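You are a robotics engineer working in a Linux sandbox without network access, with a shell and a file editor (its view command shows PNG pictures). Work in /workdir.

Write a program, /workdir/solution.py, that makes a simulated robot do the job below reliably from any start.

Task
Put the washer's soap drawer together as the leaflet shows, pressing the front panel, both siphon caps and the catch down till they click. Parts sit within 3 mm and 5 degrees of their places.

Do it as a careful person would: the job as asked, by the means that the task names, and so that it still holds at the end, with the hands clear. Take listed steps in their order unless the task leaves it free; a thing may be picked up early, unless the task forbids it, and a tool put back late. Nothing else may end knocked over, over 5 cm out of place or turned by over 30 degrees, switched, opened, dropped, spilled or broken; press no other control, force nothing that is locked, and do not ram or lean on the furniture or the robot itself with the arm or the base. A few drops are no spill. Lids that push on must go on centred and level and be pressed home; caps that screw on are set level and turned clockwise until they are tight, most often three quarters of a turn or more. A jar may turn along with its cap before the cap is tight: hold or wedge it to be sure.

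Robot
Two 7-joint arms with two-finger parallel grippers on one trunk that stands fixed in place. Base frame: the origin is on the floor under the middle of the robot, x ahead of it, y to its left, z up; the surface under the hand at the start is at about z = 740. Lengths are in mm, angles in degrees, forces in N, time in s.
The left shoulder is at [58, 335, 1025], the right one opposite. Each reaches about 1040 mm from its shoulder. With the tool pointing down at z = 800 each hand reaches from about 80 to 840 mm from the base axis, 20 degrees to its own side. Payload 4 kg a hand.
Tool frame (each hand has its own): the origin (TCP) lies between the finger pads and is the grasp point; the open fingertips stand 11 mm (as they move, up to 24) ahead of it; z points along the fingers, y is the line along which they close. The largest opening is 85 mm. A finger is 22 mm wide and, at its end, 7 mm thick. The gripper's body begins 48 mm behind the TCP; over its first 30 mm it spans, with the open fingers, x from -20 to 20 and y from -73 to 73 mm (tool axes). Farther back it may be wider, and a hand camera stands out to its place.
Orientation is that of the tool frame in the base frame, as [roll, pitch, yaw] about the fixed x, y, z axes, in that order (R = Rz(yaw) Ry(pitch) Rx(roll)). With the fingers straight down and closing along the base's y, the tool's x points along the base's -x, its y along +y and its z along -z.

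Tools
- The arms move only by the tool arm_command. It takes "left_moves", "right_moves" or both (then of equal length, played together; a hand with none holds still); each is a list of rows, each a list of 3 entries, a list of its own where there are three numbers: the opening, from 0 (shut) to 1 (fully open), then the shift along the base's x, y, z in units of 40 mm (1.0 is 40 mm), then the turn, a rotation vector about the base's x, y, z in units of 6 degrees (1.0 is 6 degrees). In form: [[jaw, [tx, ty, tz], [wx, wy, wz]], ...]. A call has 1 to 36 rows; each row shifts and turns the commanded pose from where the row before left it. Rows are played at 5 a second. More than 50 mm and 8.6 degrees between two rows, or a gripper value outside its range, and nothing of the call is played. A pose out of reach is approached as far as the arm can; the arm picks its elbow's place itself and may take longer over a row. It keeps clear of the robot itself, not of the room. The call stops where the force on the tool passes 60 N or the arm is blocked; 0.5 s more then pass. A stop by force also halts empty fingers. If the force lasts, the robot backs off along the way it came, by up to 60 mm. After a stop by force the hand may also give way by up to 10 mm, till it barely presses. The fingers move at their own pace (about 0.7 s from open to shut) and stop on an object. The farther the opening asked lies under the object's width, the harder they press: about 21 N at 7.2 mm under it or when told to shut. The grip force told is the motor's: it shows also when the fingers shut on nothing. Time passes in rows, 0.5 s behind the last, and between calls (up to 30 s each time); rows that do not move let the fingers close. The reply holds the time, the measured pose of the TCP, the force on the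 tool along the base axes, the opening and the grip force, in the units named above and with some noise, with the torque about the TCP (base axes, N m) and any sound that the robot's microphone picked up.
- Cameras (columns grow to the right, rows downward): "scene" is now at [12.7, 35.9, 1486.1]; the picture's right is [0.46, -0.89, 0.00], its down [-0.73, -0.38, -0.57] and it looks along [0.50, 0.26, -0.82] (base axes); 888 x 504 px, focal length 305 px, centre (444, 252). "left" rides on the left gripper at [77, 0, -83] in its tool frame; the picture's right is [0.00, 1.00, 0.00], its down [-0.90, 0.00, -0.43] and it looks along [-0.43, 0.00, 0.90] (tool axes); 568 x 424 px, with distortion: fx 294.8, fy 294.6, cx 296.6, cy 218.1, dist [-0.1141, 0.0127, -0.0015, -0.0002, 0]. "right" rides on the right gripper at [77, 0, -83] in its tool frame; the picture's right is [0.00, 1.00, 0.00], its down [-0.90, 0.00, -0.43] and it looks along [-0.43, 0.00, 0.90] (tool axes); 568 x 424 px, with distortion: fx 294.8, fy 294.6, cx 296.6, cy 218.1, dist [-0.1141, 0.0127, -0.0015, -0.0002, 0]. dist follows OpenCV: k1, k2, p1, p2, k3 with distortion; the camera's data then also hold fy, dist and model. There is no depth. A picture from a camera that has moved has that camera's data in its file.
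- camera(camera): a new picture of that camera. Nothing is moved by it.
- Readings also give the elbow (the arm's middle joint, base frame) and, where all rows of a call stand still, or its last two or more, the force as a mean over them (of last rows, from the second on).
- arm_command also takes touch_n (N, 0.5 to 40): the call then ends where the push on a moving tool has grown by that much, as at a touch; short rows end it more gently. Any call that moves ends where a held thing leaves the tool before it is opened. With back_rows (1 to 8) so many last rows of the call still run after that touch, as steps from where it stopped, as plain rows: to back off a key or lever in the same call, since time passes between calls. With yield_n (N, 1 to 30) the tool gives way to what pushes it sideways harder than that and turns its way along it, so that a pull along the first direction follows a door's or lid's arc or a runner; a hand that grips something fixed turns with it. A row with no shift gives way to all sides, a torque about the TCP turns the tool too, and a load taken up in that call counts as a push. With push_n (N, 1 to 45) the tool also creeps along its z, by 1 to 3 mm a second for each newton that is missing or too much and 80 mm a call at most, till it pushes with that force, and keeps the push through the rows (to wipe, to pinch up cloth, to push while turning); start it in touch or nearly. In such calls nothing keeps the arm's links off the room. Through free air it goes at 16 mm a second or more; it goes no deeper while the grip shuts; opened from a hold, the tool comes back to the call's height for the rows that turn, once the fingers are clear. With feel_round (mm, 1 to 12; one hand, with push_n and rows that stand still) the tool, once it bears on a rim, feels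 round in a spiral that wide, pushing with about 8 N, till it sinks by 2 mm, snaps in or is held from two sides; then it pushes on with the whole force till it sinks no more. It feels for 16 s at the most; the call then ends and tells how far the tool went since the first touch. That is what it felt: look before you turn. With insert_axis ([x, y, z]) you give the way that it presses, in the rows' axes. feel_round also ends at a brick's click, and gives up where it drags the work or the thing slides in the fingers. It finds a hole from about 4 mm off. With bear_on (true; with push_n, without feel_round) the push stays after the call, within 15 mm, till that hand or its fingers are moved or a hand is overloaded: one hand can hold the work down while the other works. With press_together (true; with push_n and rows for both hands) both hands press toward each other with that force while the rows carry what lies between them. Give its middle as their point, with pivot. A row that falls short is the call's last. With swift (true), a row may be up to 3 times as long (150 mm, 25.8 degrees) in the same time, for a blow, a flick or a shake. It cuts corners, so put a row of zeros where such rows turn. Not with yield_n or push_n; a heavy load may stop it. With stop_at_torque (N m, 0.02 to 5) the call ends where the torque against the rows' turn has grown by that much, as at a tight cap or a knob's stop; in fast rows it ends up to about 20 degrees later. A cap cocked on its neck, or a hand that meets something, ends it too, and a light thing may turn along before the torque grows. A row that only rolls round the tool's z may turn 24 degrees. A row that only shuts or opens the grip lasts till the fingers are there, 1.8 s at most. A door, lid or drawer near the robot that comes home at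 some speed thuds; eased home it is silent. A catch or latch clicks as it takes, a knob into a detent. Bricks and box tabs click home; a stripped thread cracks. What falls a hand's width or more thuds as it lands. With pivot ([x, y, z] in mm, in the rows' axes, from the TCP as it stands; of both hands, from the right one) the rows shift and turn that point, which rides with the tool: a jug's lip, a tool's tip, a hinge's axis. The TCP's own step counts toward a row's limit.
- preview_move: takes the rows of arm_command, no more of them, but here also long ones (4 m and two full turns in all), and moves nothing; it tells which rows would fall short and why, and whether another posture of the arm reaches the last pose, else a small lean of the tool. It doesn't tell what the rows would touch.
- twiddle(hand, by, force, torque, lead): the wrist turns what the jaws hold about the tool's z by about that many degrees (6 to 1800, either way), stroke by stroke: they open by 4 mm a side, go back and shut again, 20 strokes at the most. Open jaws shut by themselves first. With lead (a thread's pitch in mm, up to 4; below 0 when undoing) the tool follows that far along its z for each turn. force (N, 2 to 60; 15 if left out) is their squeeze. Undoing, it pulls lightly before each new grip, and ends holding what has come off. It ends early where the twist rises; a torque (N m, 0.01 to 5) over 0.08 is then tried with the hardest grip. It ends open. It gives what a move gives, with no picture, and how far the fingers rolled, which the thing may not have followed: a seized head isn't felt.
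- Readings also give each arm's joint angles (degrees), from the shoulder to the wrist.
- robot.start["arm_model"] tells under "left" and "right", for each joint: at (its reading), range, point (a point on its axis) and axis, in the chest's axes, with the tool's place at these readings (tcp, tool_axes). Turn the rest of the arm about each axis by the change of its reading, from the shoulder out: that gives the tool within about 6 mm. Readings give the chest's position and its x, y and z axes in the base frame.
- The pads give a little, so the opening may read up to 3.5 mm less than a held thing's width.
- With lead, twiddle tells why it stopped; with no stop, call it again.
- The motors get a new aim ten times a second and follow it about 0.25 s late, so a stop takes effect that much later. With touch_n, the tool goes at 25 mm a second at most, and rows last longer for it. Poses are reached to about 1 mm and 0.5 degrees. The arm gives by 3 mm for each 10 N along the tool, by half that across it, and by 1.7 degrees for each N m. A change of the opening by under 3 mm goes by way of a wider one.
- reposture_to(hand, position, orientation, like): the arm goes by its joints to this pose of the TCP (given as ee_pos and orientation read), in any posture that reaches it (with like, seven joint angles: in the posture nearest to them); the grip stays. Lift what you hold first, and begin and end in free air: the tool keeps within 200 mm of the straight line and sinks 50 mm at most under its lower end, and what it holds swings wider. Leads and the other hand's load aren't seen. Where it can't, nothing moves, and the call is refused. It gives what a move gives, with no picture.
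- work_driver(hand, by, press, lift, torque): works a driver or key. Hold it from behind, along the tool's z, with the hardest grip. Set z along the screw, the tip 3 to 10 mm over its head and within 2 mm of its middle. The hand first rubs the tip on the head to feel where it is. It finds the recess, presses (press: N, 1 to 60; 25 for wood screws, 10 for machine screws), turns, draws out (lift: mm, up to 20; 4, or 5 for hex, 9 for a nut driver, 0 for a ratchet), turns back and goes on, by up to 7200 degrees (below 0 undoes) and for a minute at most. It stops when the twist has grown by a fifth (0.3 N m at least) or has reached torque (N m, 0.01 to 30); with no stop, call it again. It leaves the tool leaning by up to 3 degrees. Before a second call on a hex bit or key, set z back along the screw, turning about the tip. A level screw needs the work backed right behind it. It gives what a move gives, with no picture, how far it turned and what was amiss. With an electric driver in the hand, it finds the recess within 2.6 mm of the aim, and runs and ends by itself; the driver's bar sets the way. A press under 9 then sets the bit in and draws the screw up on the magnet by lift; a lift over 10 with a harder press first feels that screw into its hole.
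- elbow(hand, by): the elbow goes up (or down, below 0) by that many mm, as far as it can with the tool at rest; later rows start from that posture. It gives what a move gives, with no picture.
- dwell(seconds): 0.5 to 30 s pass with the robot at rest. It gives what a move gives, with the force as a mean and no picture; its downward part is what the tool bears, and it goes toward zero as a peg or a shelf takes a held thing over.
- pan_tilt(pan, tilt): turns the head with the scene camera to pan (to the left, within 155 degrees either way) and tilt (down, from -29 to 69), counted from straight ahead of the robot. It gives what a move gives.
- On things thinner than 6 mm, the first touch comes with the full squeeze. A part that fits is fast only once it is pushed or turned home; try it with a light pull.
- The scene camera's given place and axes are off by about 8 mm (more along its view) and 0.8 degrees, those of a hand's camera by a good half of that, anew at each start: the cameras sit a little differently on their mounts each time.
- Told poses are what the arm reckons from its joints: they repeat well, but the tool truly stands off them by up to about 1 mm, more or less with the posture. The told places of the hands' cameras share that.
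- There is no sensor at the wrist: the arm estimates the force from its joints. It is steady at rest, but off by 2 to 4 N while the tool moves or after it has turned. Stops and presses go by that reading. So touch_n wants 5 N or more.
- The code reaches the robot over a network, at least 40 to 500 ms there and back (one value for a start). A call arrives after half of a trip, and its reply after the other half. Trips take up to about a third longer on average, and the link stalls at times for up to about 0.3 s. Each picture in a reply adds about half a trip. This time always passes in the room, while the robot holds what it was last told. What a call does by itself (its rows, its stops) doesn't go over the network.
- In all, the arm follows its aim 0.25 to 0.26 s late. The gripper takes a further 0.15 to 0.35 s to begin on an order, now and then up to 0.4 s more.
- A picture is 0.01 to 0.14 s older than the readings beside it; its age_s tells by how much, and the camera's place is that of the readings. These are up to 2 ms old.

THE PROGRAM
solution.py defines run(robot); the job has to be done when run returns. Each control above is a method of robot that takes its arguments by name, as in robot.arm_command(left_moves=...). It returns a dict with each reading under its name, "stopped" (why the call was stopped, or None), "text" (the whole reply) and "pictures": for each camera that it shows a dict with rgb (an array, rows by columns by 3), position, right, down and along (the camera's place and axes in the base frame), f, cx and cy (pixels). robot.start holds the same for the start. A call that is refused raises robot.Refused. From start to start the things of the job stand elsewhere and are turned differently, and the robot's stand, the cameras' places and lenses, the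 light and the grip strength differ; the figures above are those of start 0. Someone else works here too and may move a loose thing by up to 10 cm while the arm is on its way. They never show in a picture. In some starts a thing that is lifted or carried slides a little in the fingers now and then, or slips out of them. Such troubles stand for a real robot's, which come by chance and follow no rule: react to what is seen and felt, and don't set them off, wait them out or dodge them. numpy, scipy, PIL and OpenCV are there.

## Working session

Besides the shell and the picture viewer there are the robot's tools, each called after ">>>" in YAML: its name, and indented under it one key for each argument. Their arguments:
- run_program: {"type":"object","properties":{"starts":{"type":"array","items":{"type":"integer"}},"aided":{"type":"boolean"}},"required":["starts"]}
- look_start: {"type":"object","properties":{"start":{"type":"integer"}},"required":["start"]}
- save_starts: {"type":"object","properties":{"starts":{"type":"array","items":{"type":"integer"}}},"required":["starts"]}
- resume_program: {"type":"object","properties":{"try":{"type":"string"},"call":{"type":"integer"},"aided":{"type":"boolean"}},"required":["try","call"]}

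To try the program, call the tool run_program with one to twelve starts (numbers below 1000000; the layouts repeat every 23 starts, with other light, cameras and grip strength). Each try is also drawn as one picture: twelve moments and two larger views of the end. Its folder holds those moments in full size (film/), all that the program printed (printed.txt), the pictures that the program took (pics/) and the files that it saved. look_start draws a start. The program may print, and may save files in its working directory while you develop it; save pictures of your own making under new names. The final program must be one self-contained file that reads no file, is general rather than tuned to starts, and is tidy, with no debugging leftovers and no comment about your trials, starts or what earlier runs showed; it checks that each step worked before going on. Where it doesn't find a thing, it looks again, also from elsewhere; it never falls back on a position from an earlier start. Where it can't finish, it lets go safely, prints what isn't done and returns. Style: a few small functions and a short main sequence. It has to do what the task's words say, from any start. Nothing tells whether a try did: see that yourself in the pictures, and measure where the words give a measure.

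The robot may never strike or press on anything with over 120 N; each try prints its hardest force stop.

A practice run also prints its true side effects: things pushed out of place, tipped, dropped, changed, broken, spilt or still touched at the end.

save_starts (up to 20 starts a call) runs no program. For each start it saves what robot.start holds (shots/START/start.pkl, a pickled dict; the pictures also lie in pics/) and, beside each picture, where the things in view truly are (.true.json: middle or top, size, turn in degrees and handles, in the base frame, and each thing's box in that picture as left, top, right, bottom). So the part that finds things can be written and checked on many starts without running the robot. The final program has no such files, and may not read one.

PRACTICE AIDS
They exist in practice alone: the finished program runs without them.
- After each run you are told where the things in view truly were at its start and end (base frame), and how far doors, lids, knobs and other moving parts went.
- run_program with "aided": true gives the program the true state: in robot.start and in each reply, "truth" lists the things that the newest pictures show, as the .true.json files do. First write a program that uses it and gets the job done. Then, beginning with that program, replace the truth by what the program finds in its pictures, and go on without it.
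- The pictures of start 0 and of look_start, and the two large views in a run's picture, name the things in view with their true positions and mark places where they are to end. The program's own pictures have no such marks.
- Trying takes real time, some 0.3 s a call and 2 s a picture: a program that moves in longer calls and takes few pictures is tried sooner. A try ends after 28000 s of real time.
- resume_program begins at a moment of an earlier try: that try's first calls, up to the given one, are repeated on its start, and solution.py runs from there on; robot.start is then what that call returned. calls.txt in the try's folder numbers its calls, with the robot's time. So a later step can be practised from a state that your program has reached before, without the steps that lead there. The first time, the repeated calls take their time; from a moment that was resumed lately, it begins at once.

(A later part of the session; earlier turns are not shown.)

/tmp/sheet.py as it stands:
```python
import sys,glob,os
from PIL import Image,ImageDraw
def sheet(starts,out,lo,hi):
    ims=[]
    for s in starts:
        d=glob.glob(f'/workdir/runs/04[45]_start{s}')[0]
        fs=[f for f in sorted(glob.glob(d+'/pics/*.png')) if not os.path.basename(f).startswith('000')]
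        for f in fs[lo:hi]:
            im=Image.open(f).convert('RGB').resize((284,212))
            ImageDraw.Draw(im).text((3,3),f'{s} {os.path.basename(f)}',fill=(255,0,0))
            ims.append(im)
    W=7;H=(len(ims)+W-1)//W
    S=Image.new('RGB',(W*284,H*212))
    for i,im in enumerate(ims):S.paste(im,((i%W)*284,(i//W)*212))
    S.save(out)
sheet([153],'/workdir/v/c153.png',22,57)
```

View /workdir/v/c153.png

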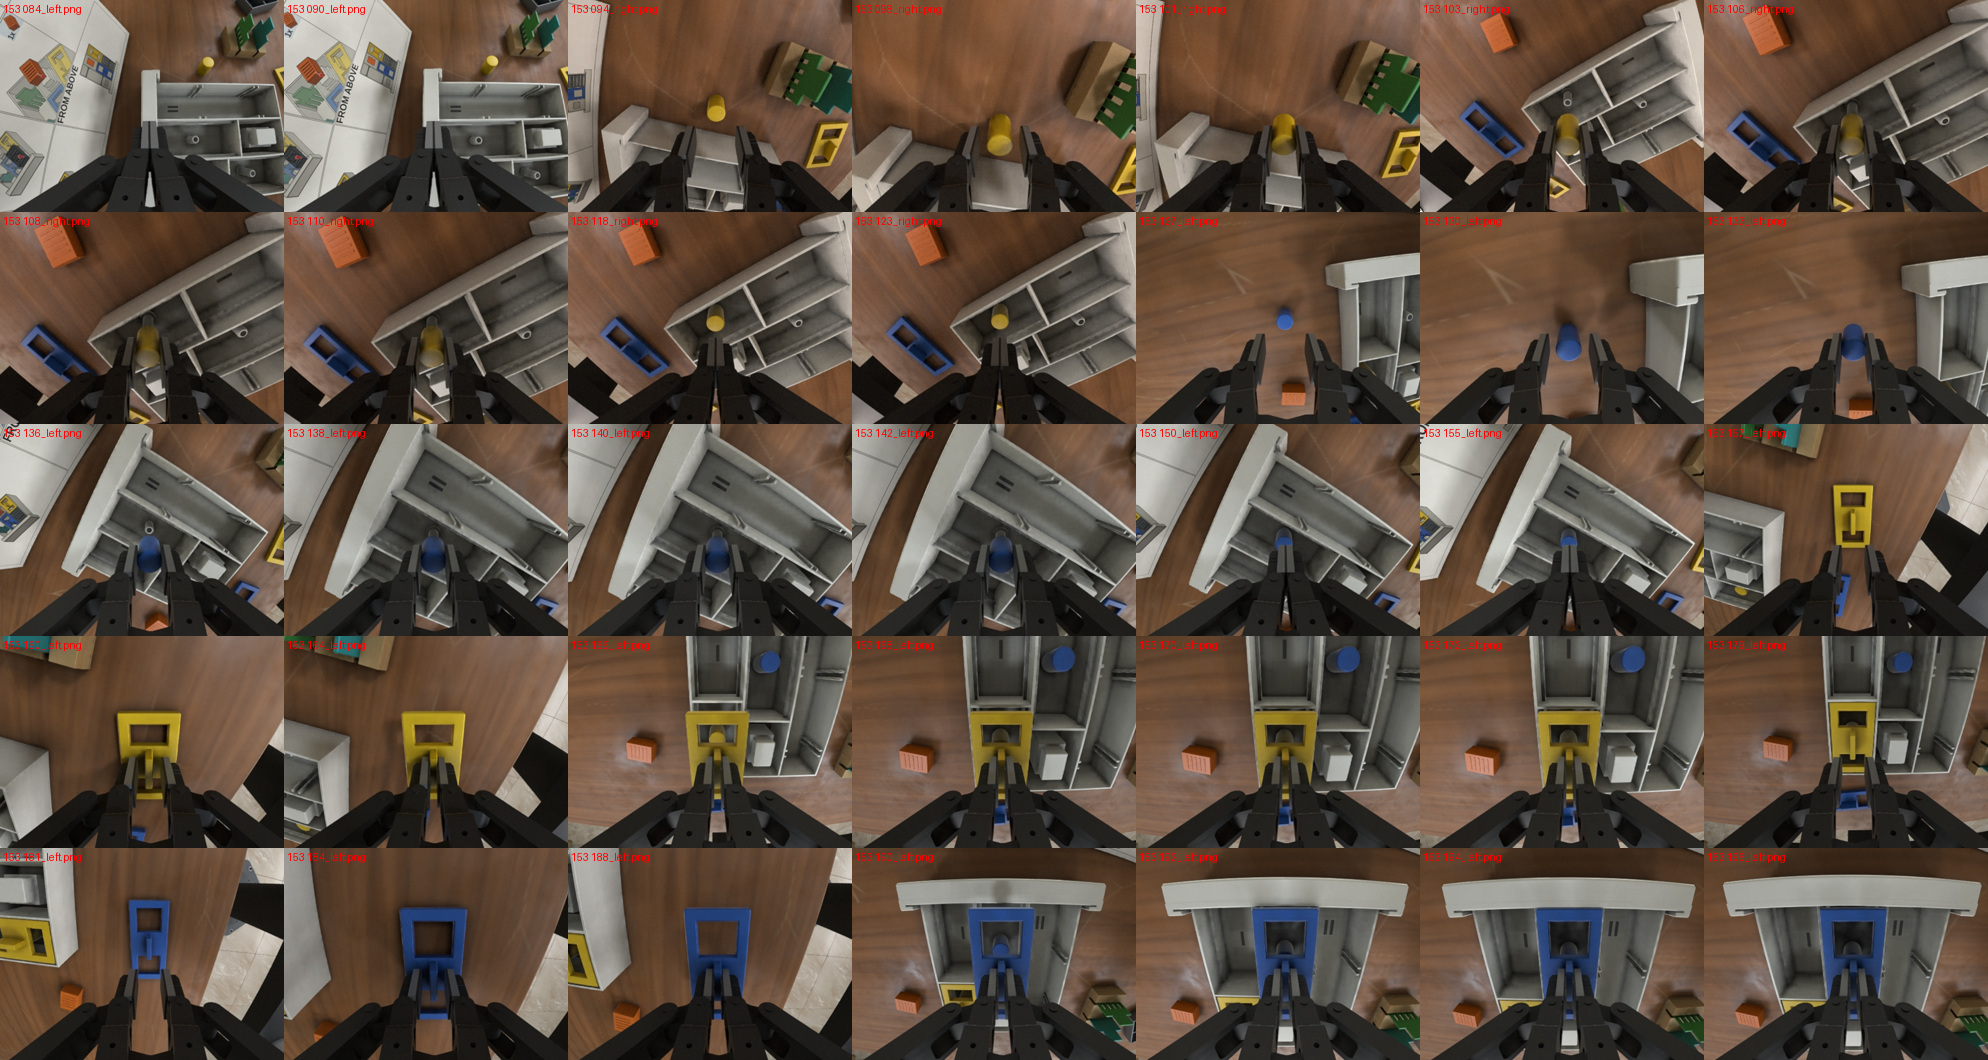

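```bash
cd /workdir; sed -i '$d' /tmp/sheet.py; cat >> /tmp/sheet.py <<'E'
for s,lo,hi in [(160,22,57),(168,22,57),(169,22,64),(191,22,64)]:
    sheet([s],f'/workdir/v/c{s}.png',lo,hi)
E
python3 /tmp/sheet.py
```

```text
(no output)
```

View /workdir/v/c160.png

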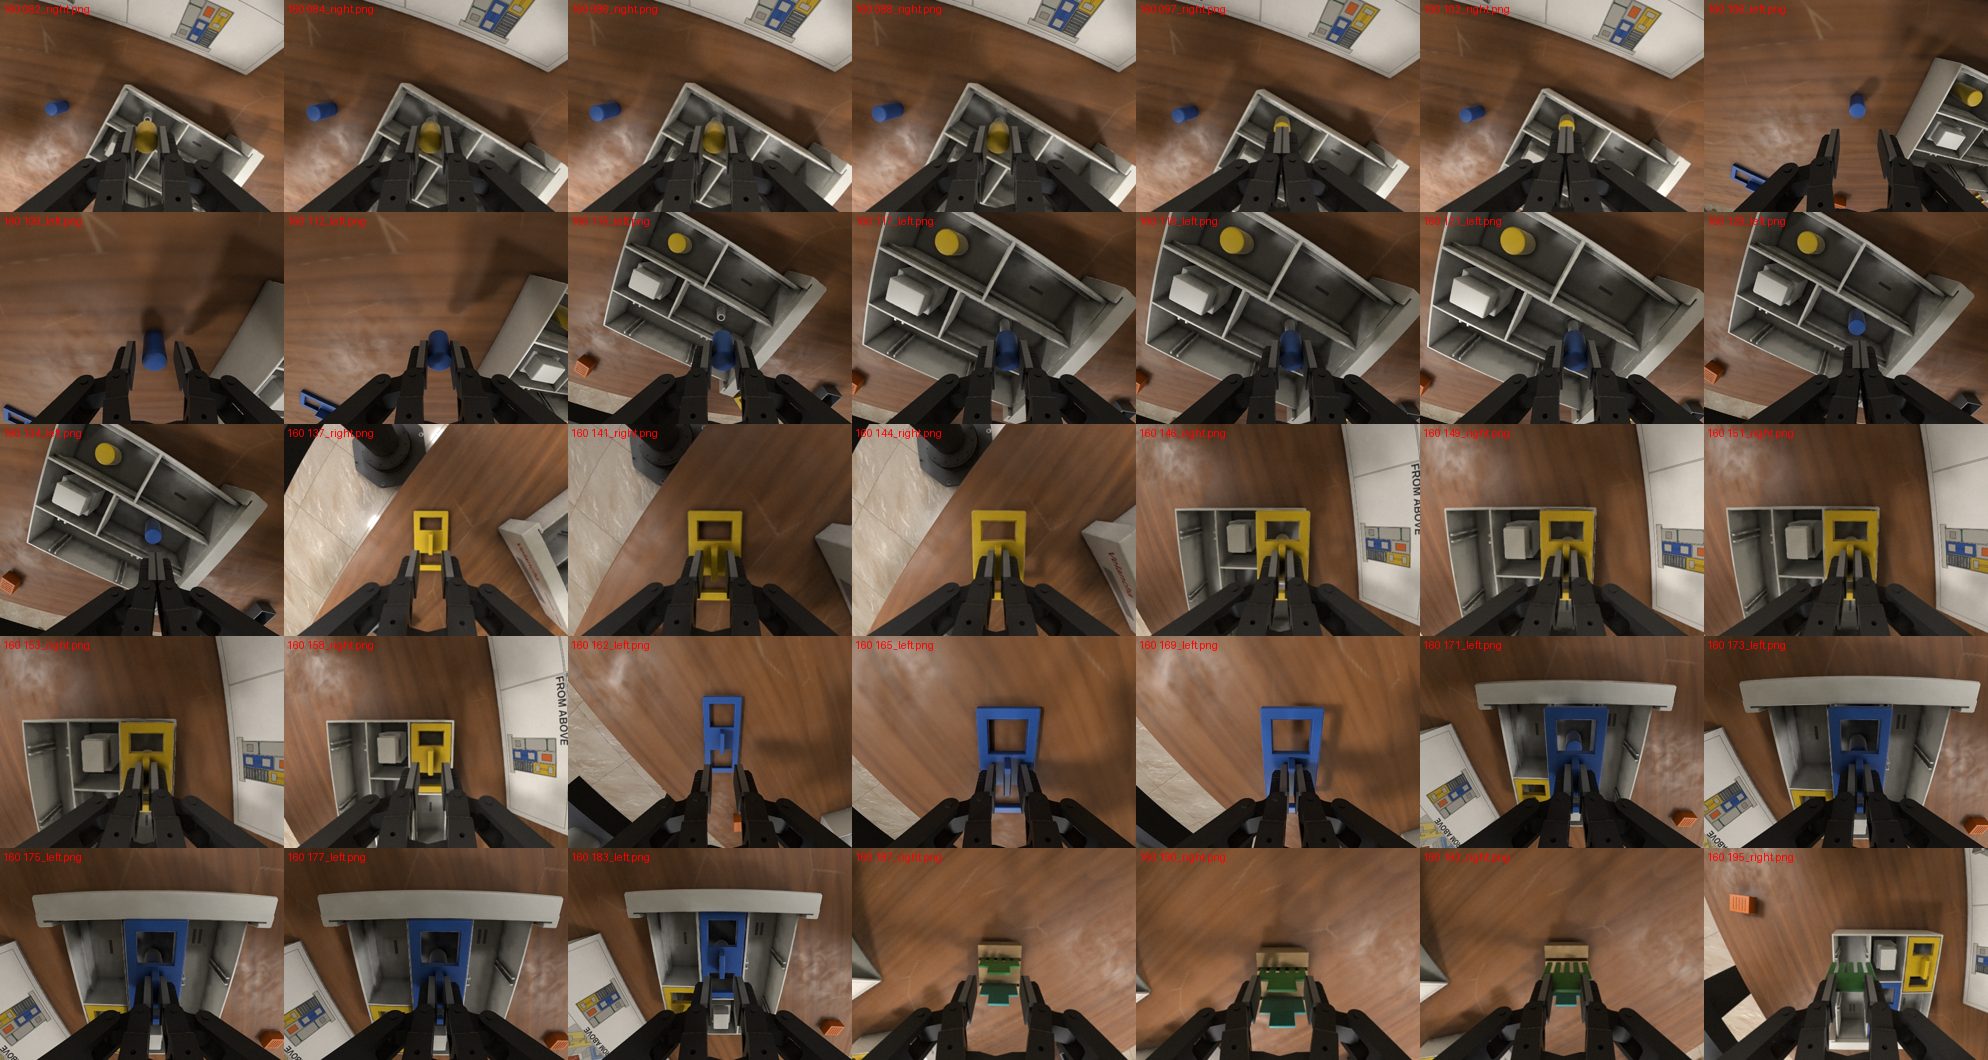

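View /workdir/v/c168.png

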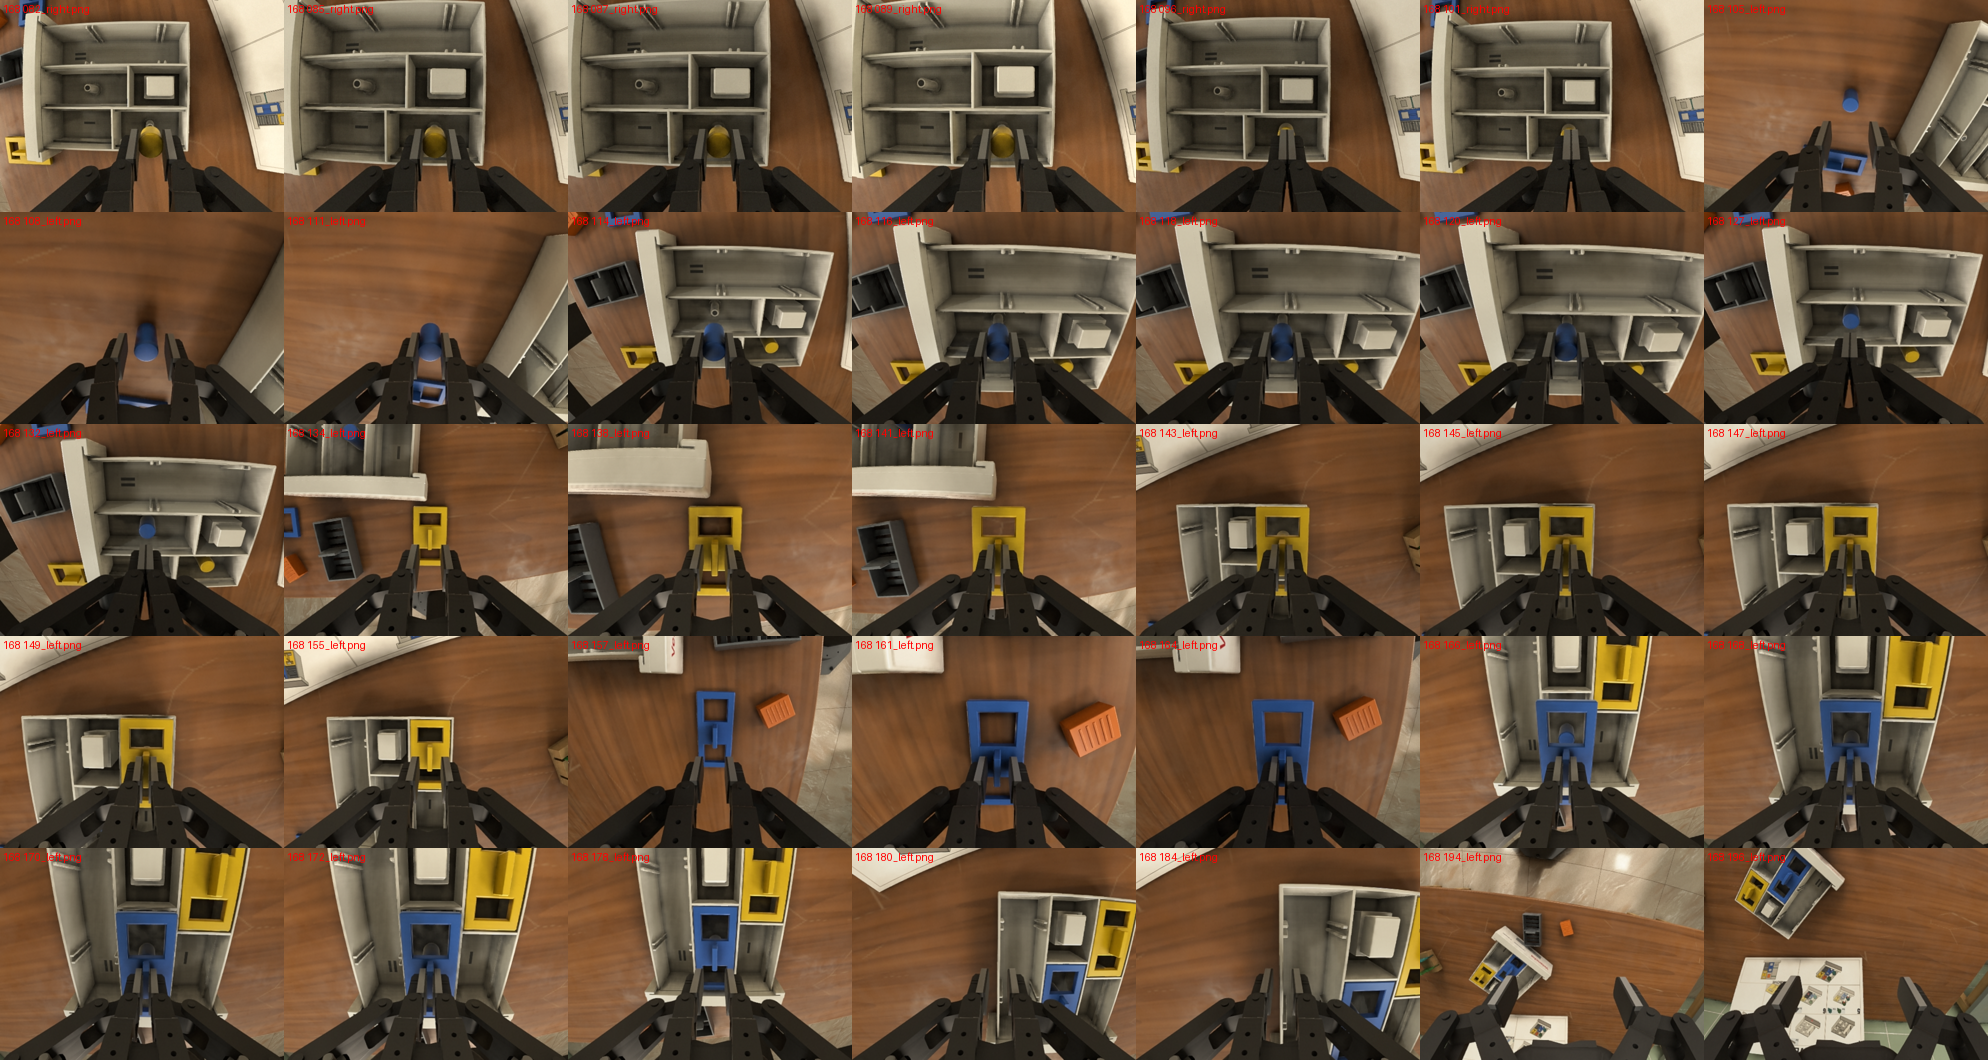

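View /workdir/v/c169.png

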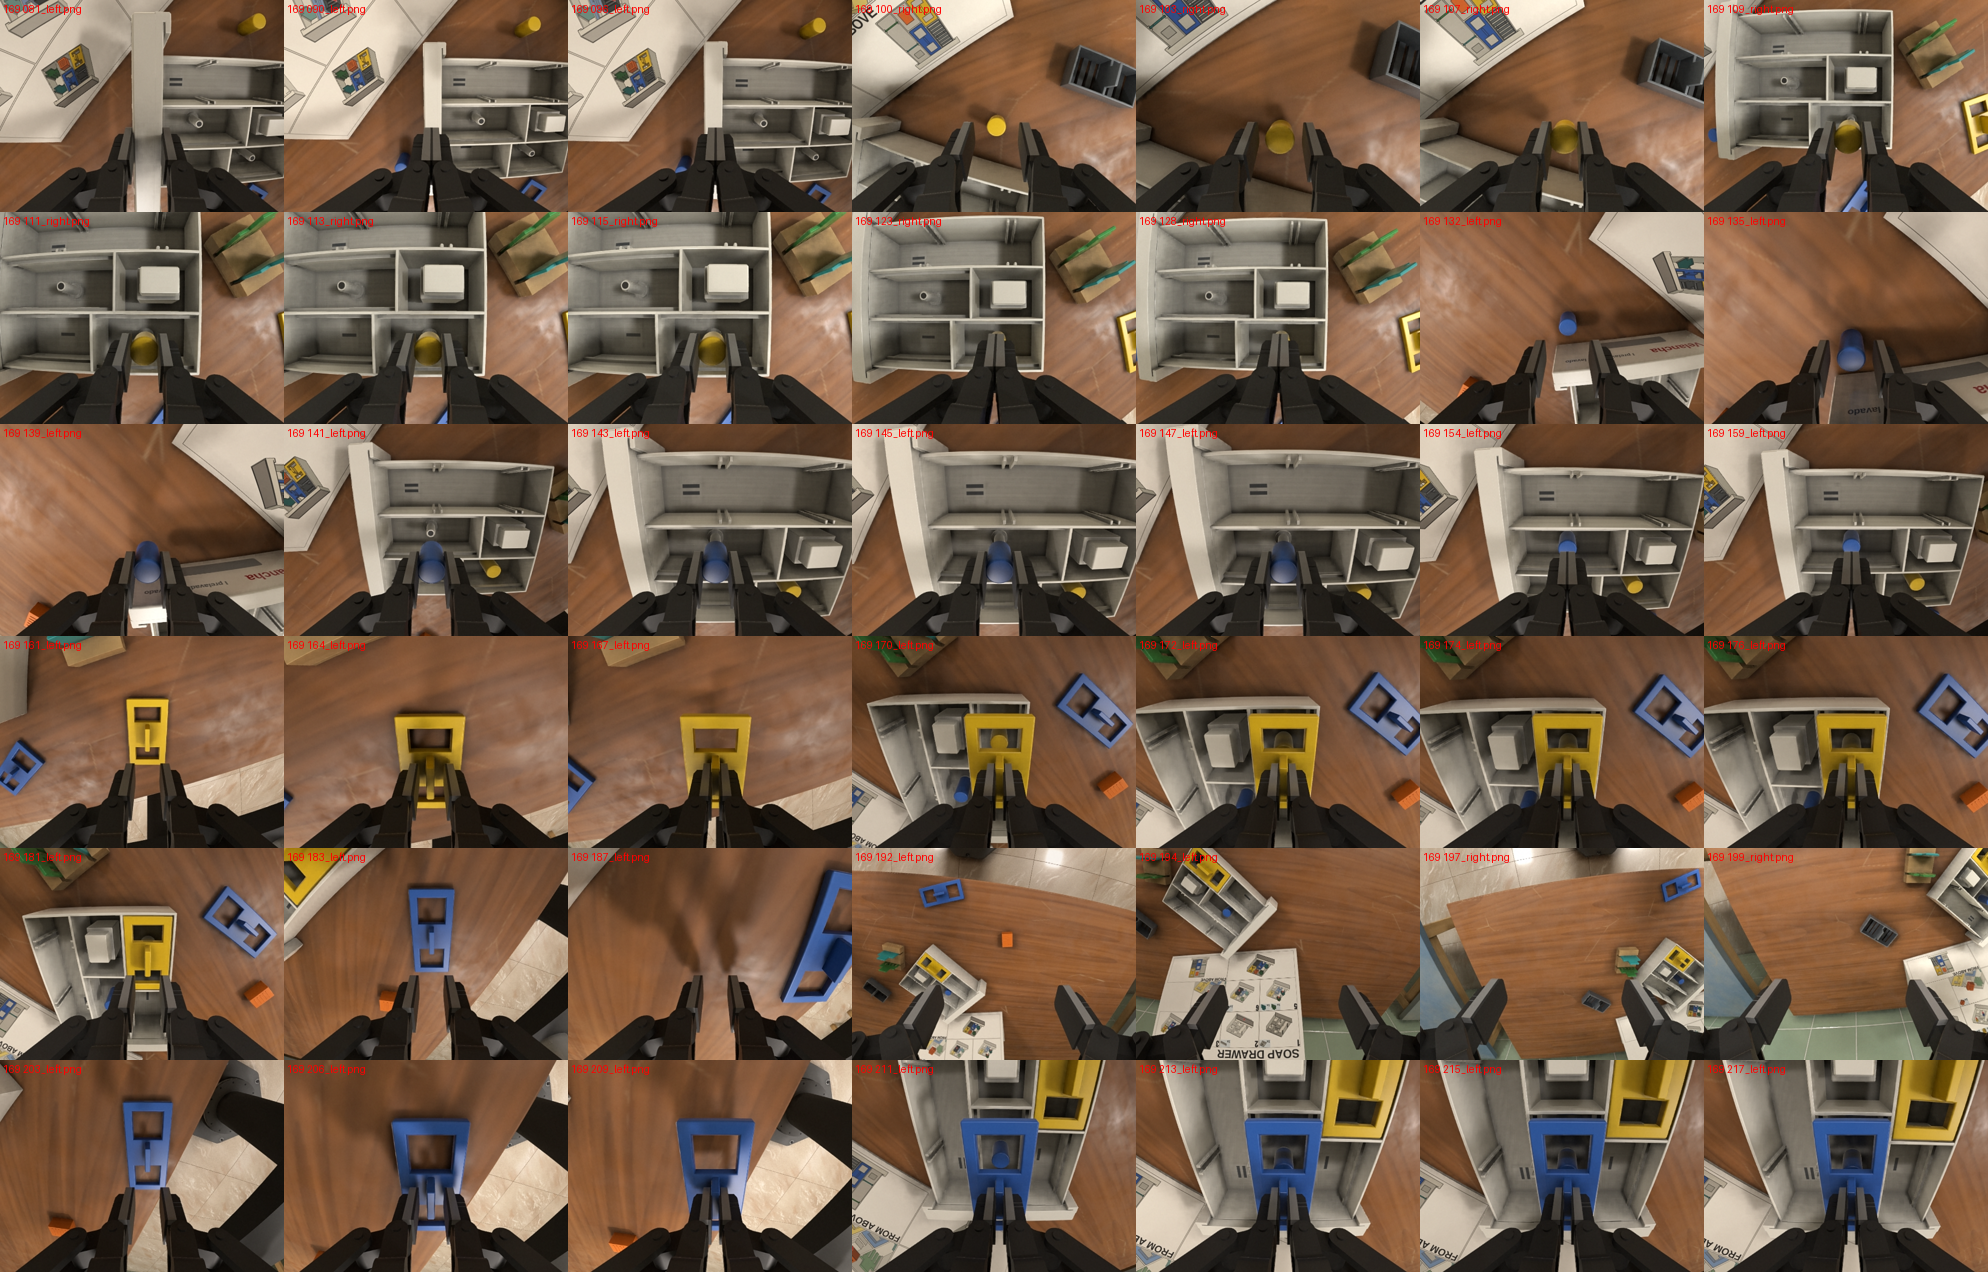

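View /workdir/v/c191.png

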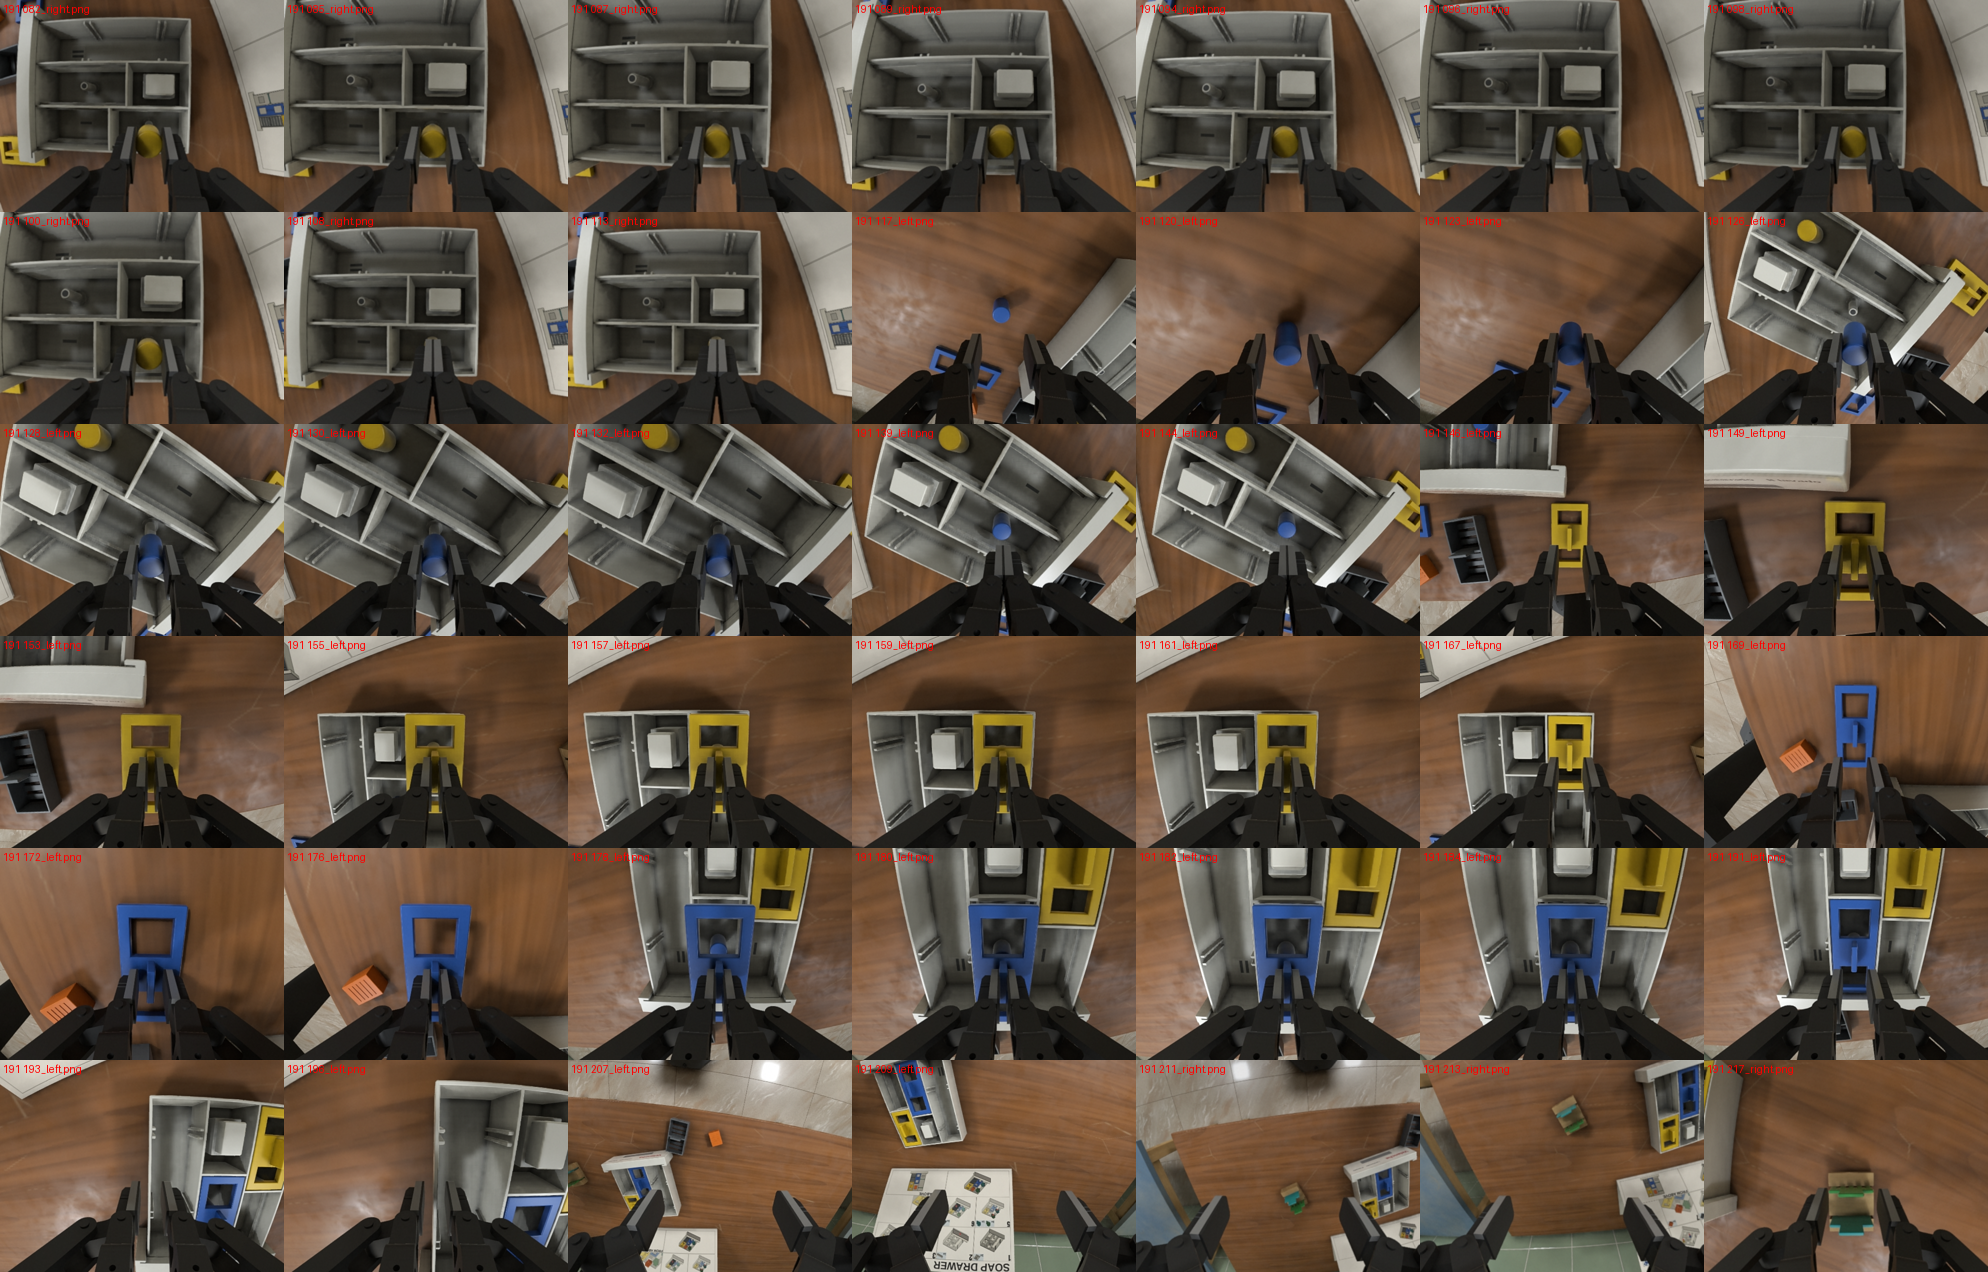

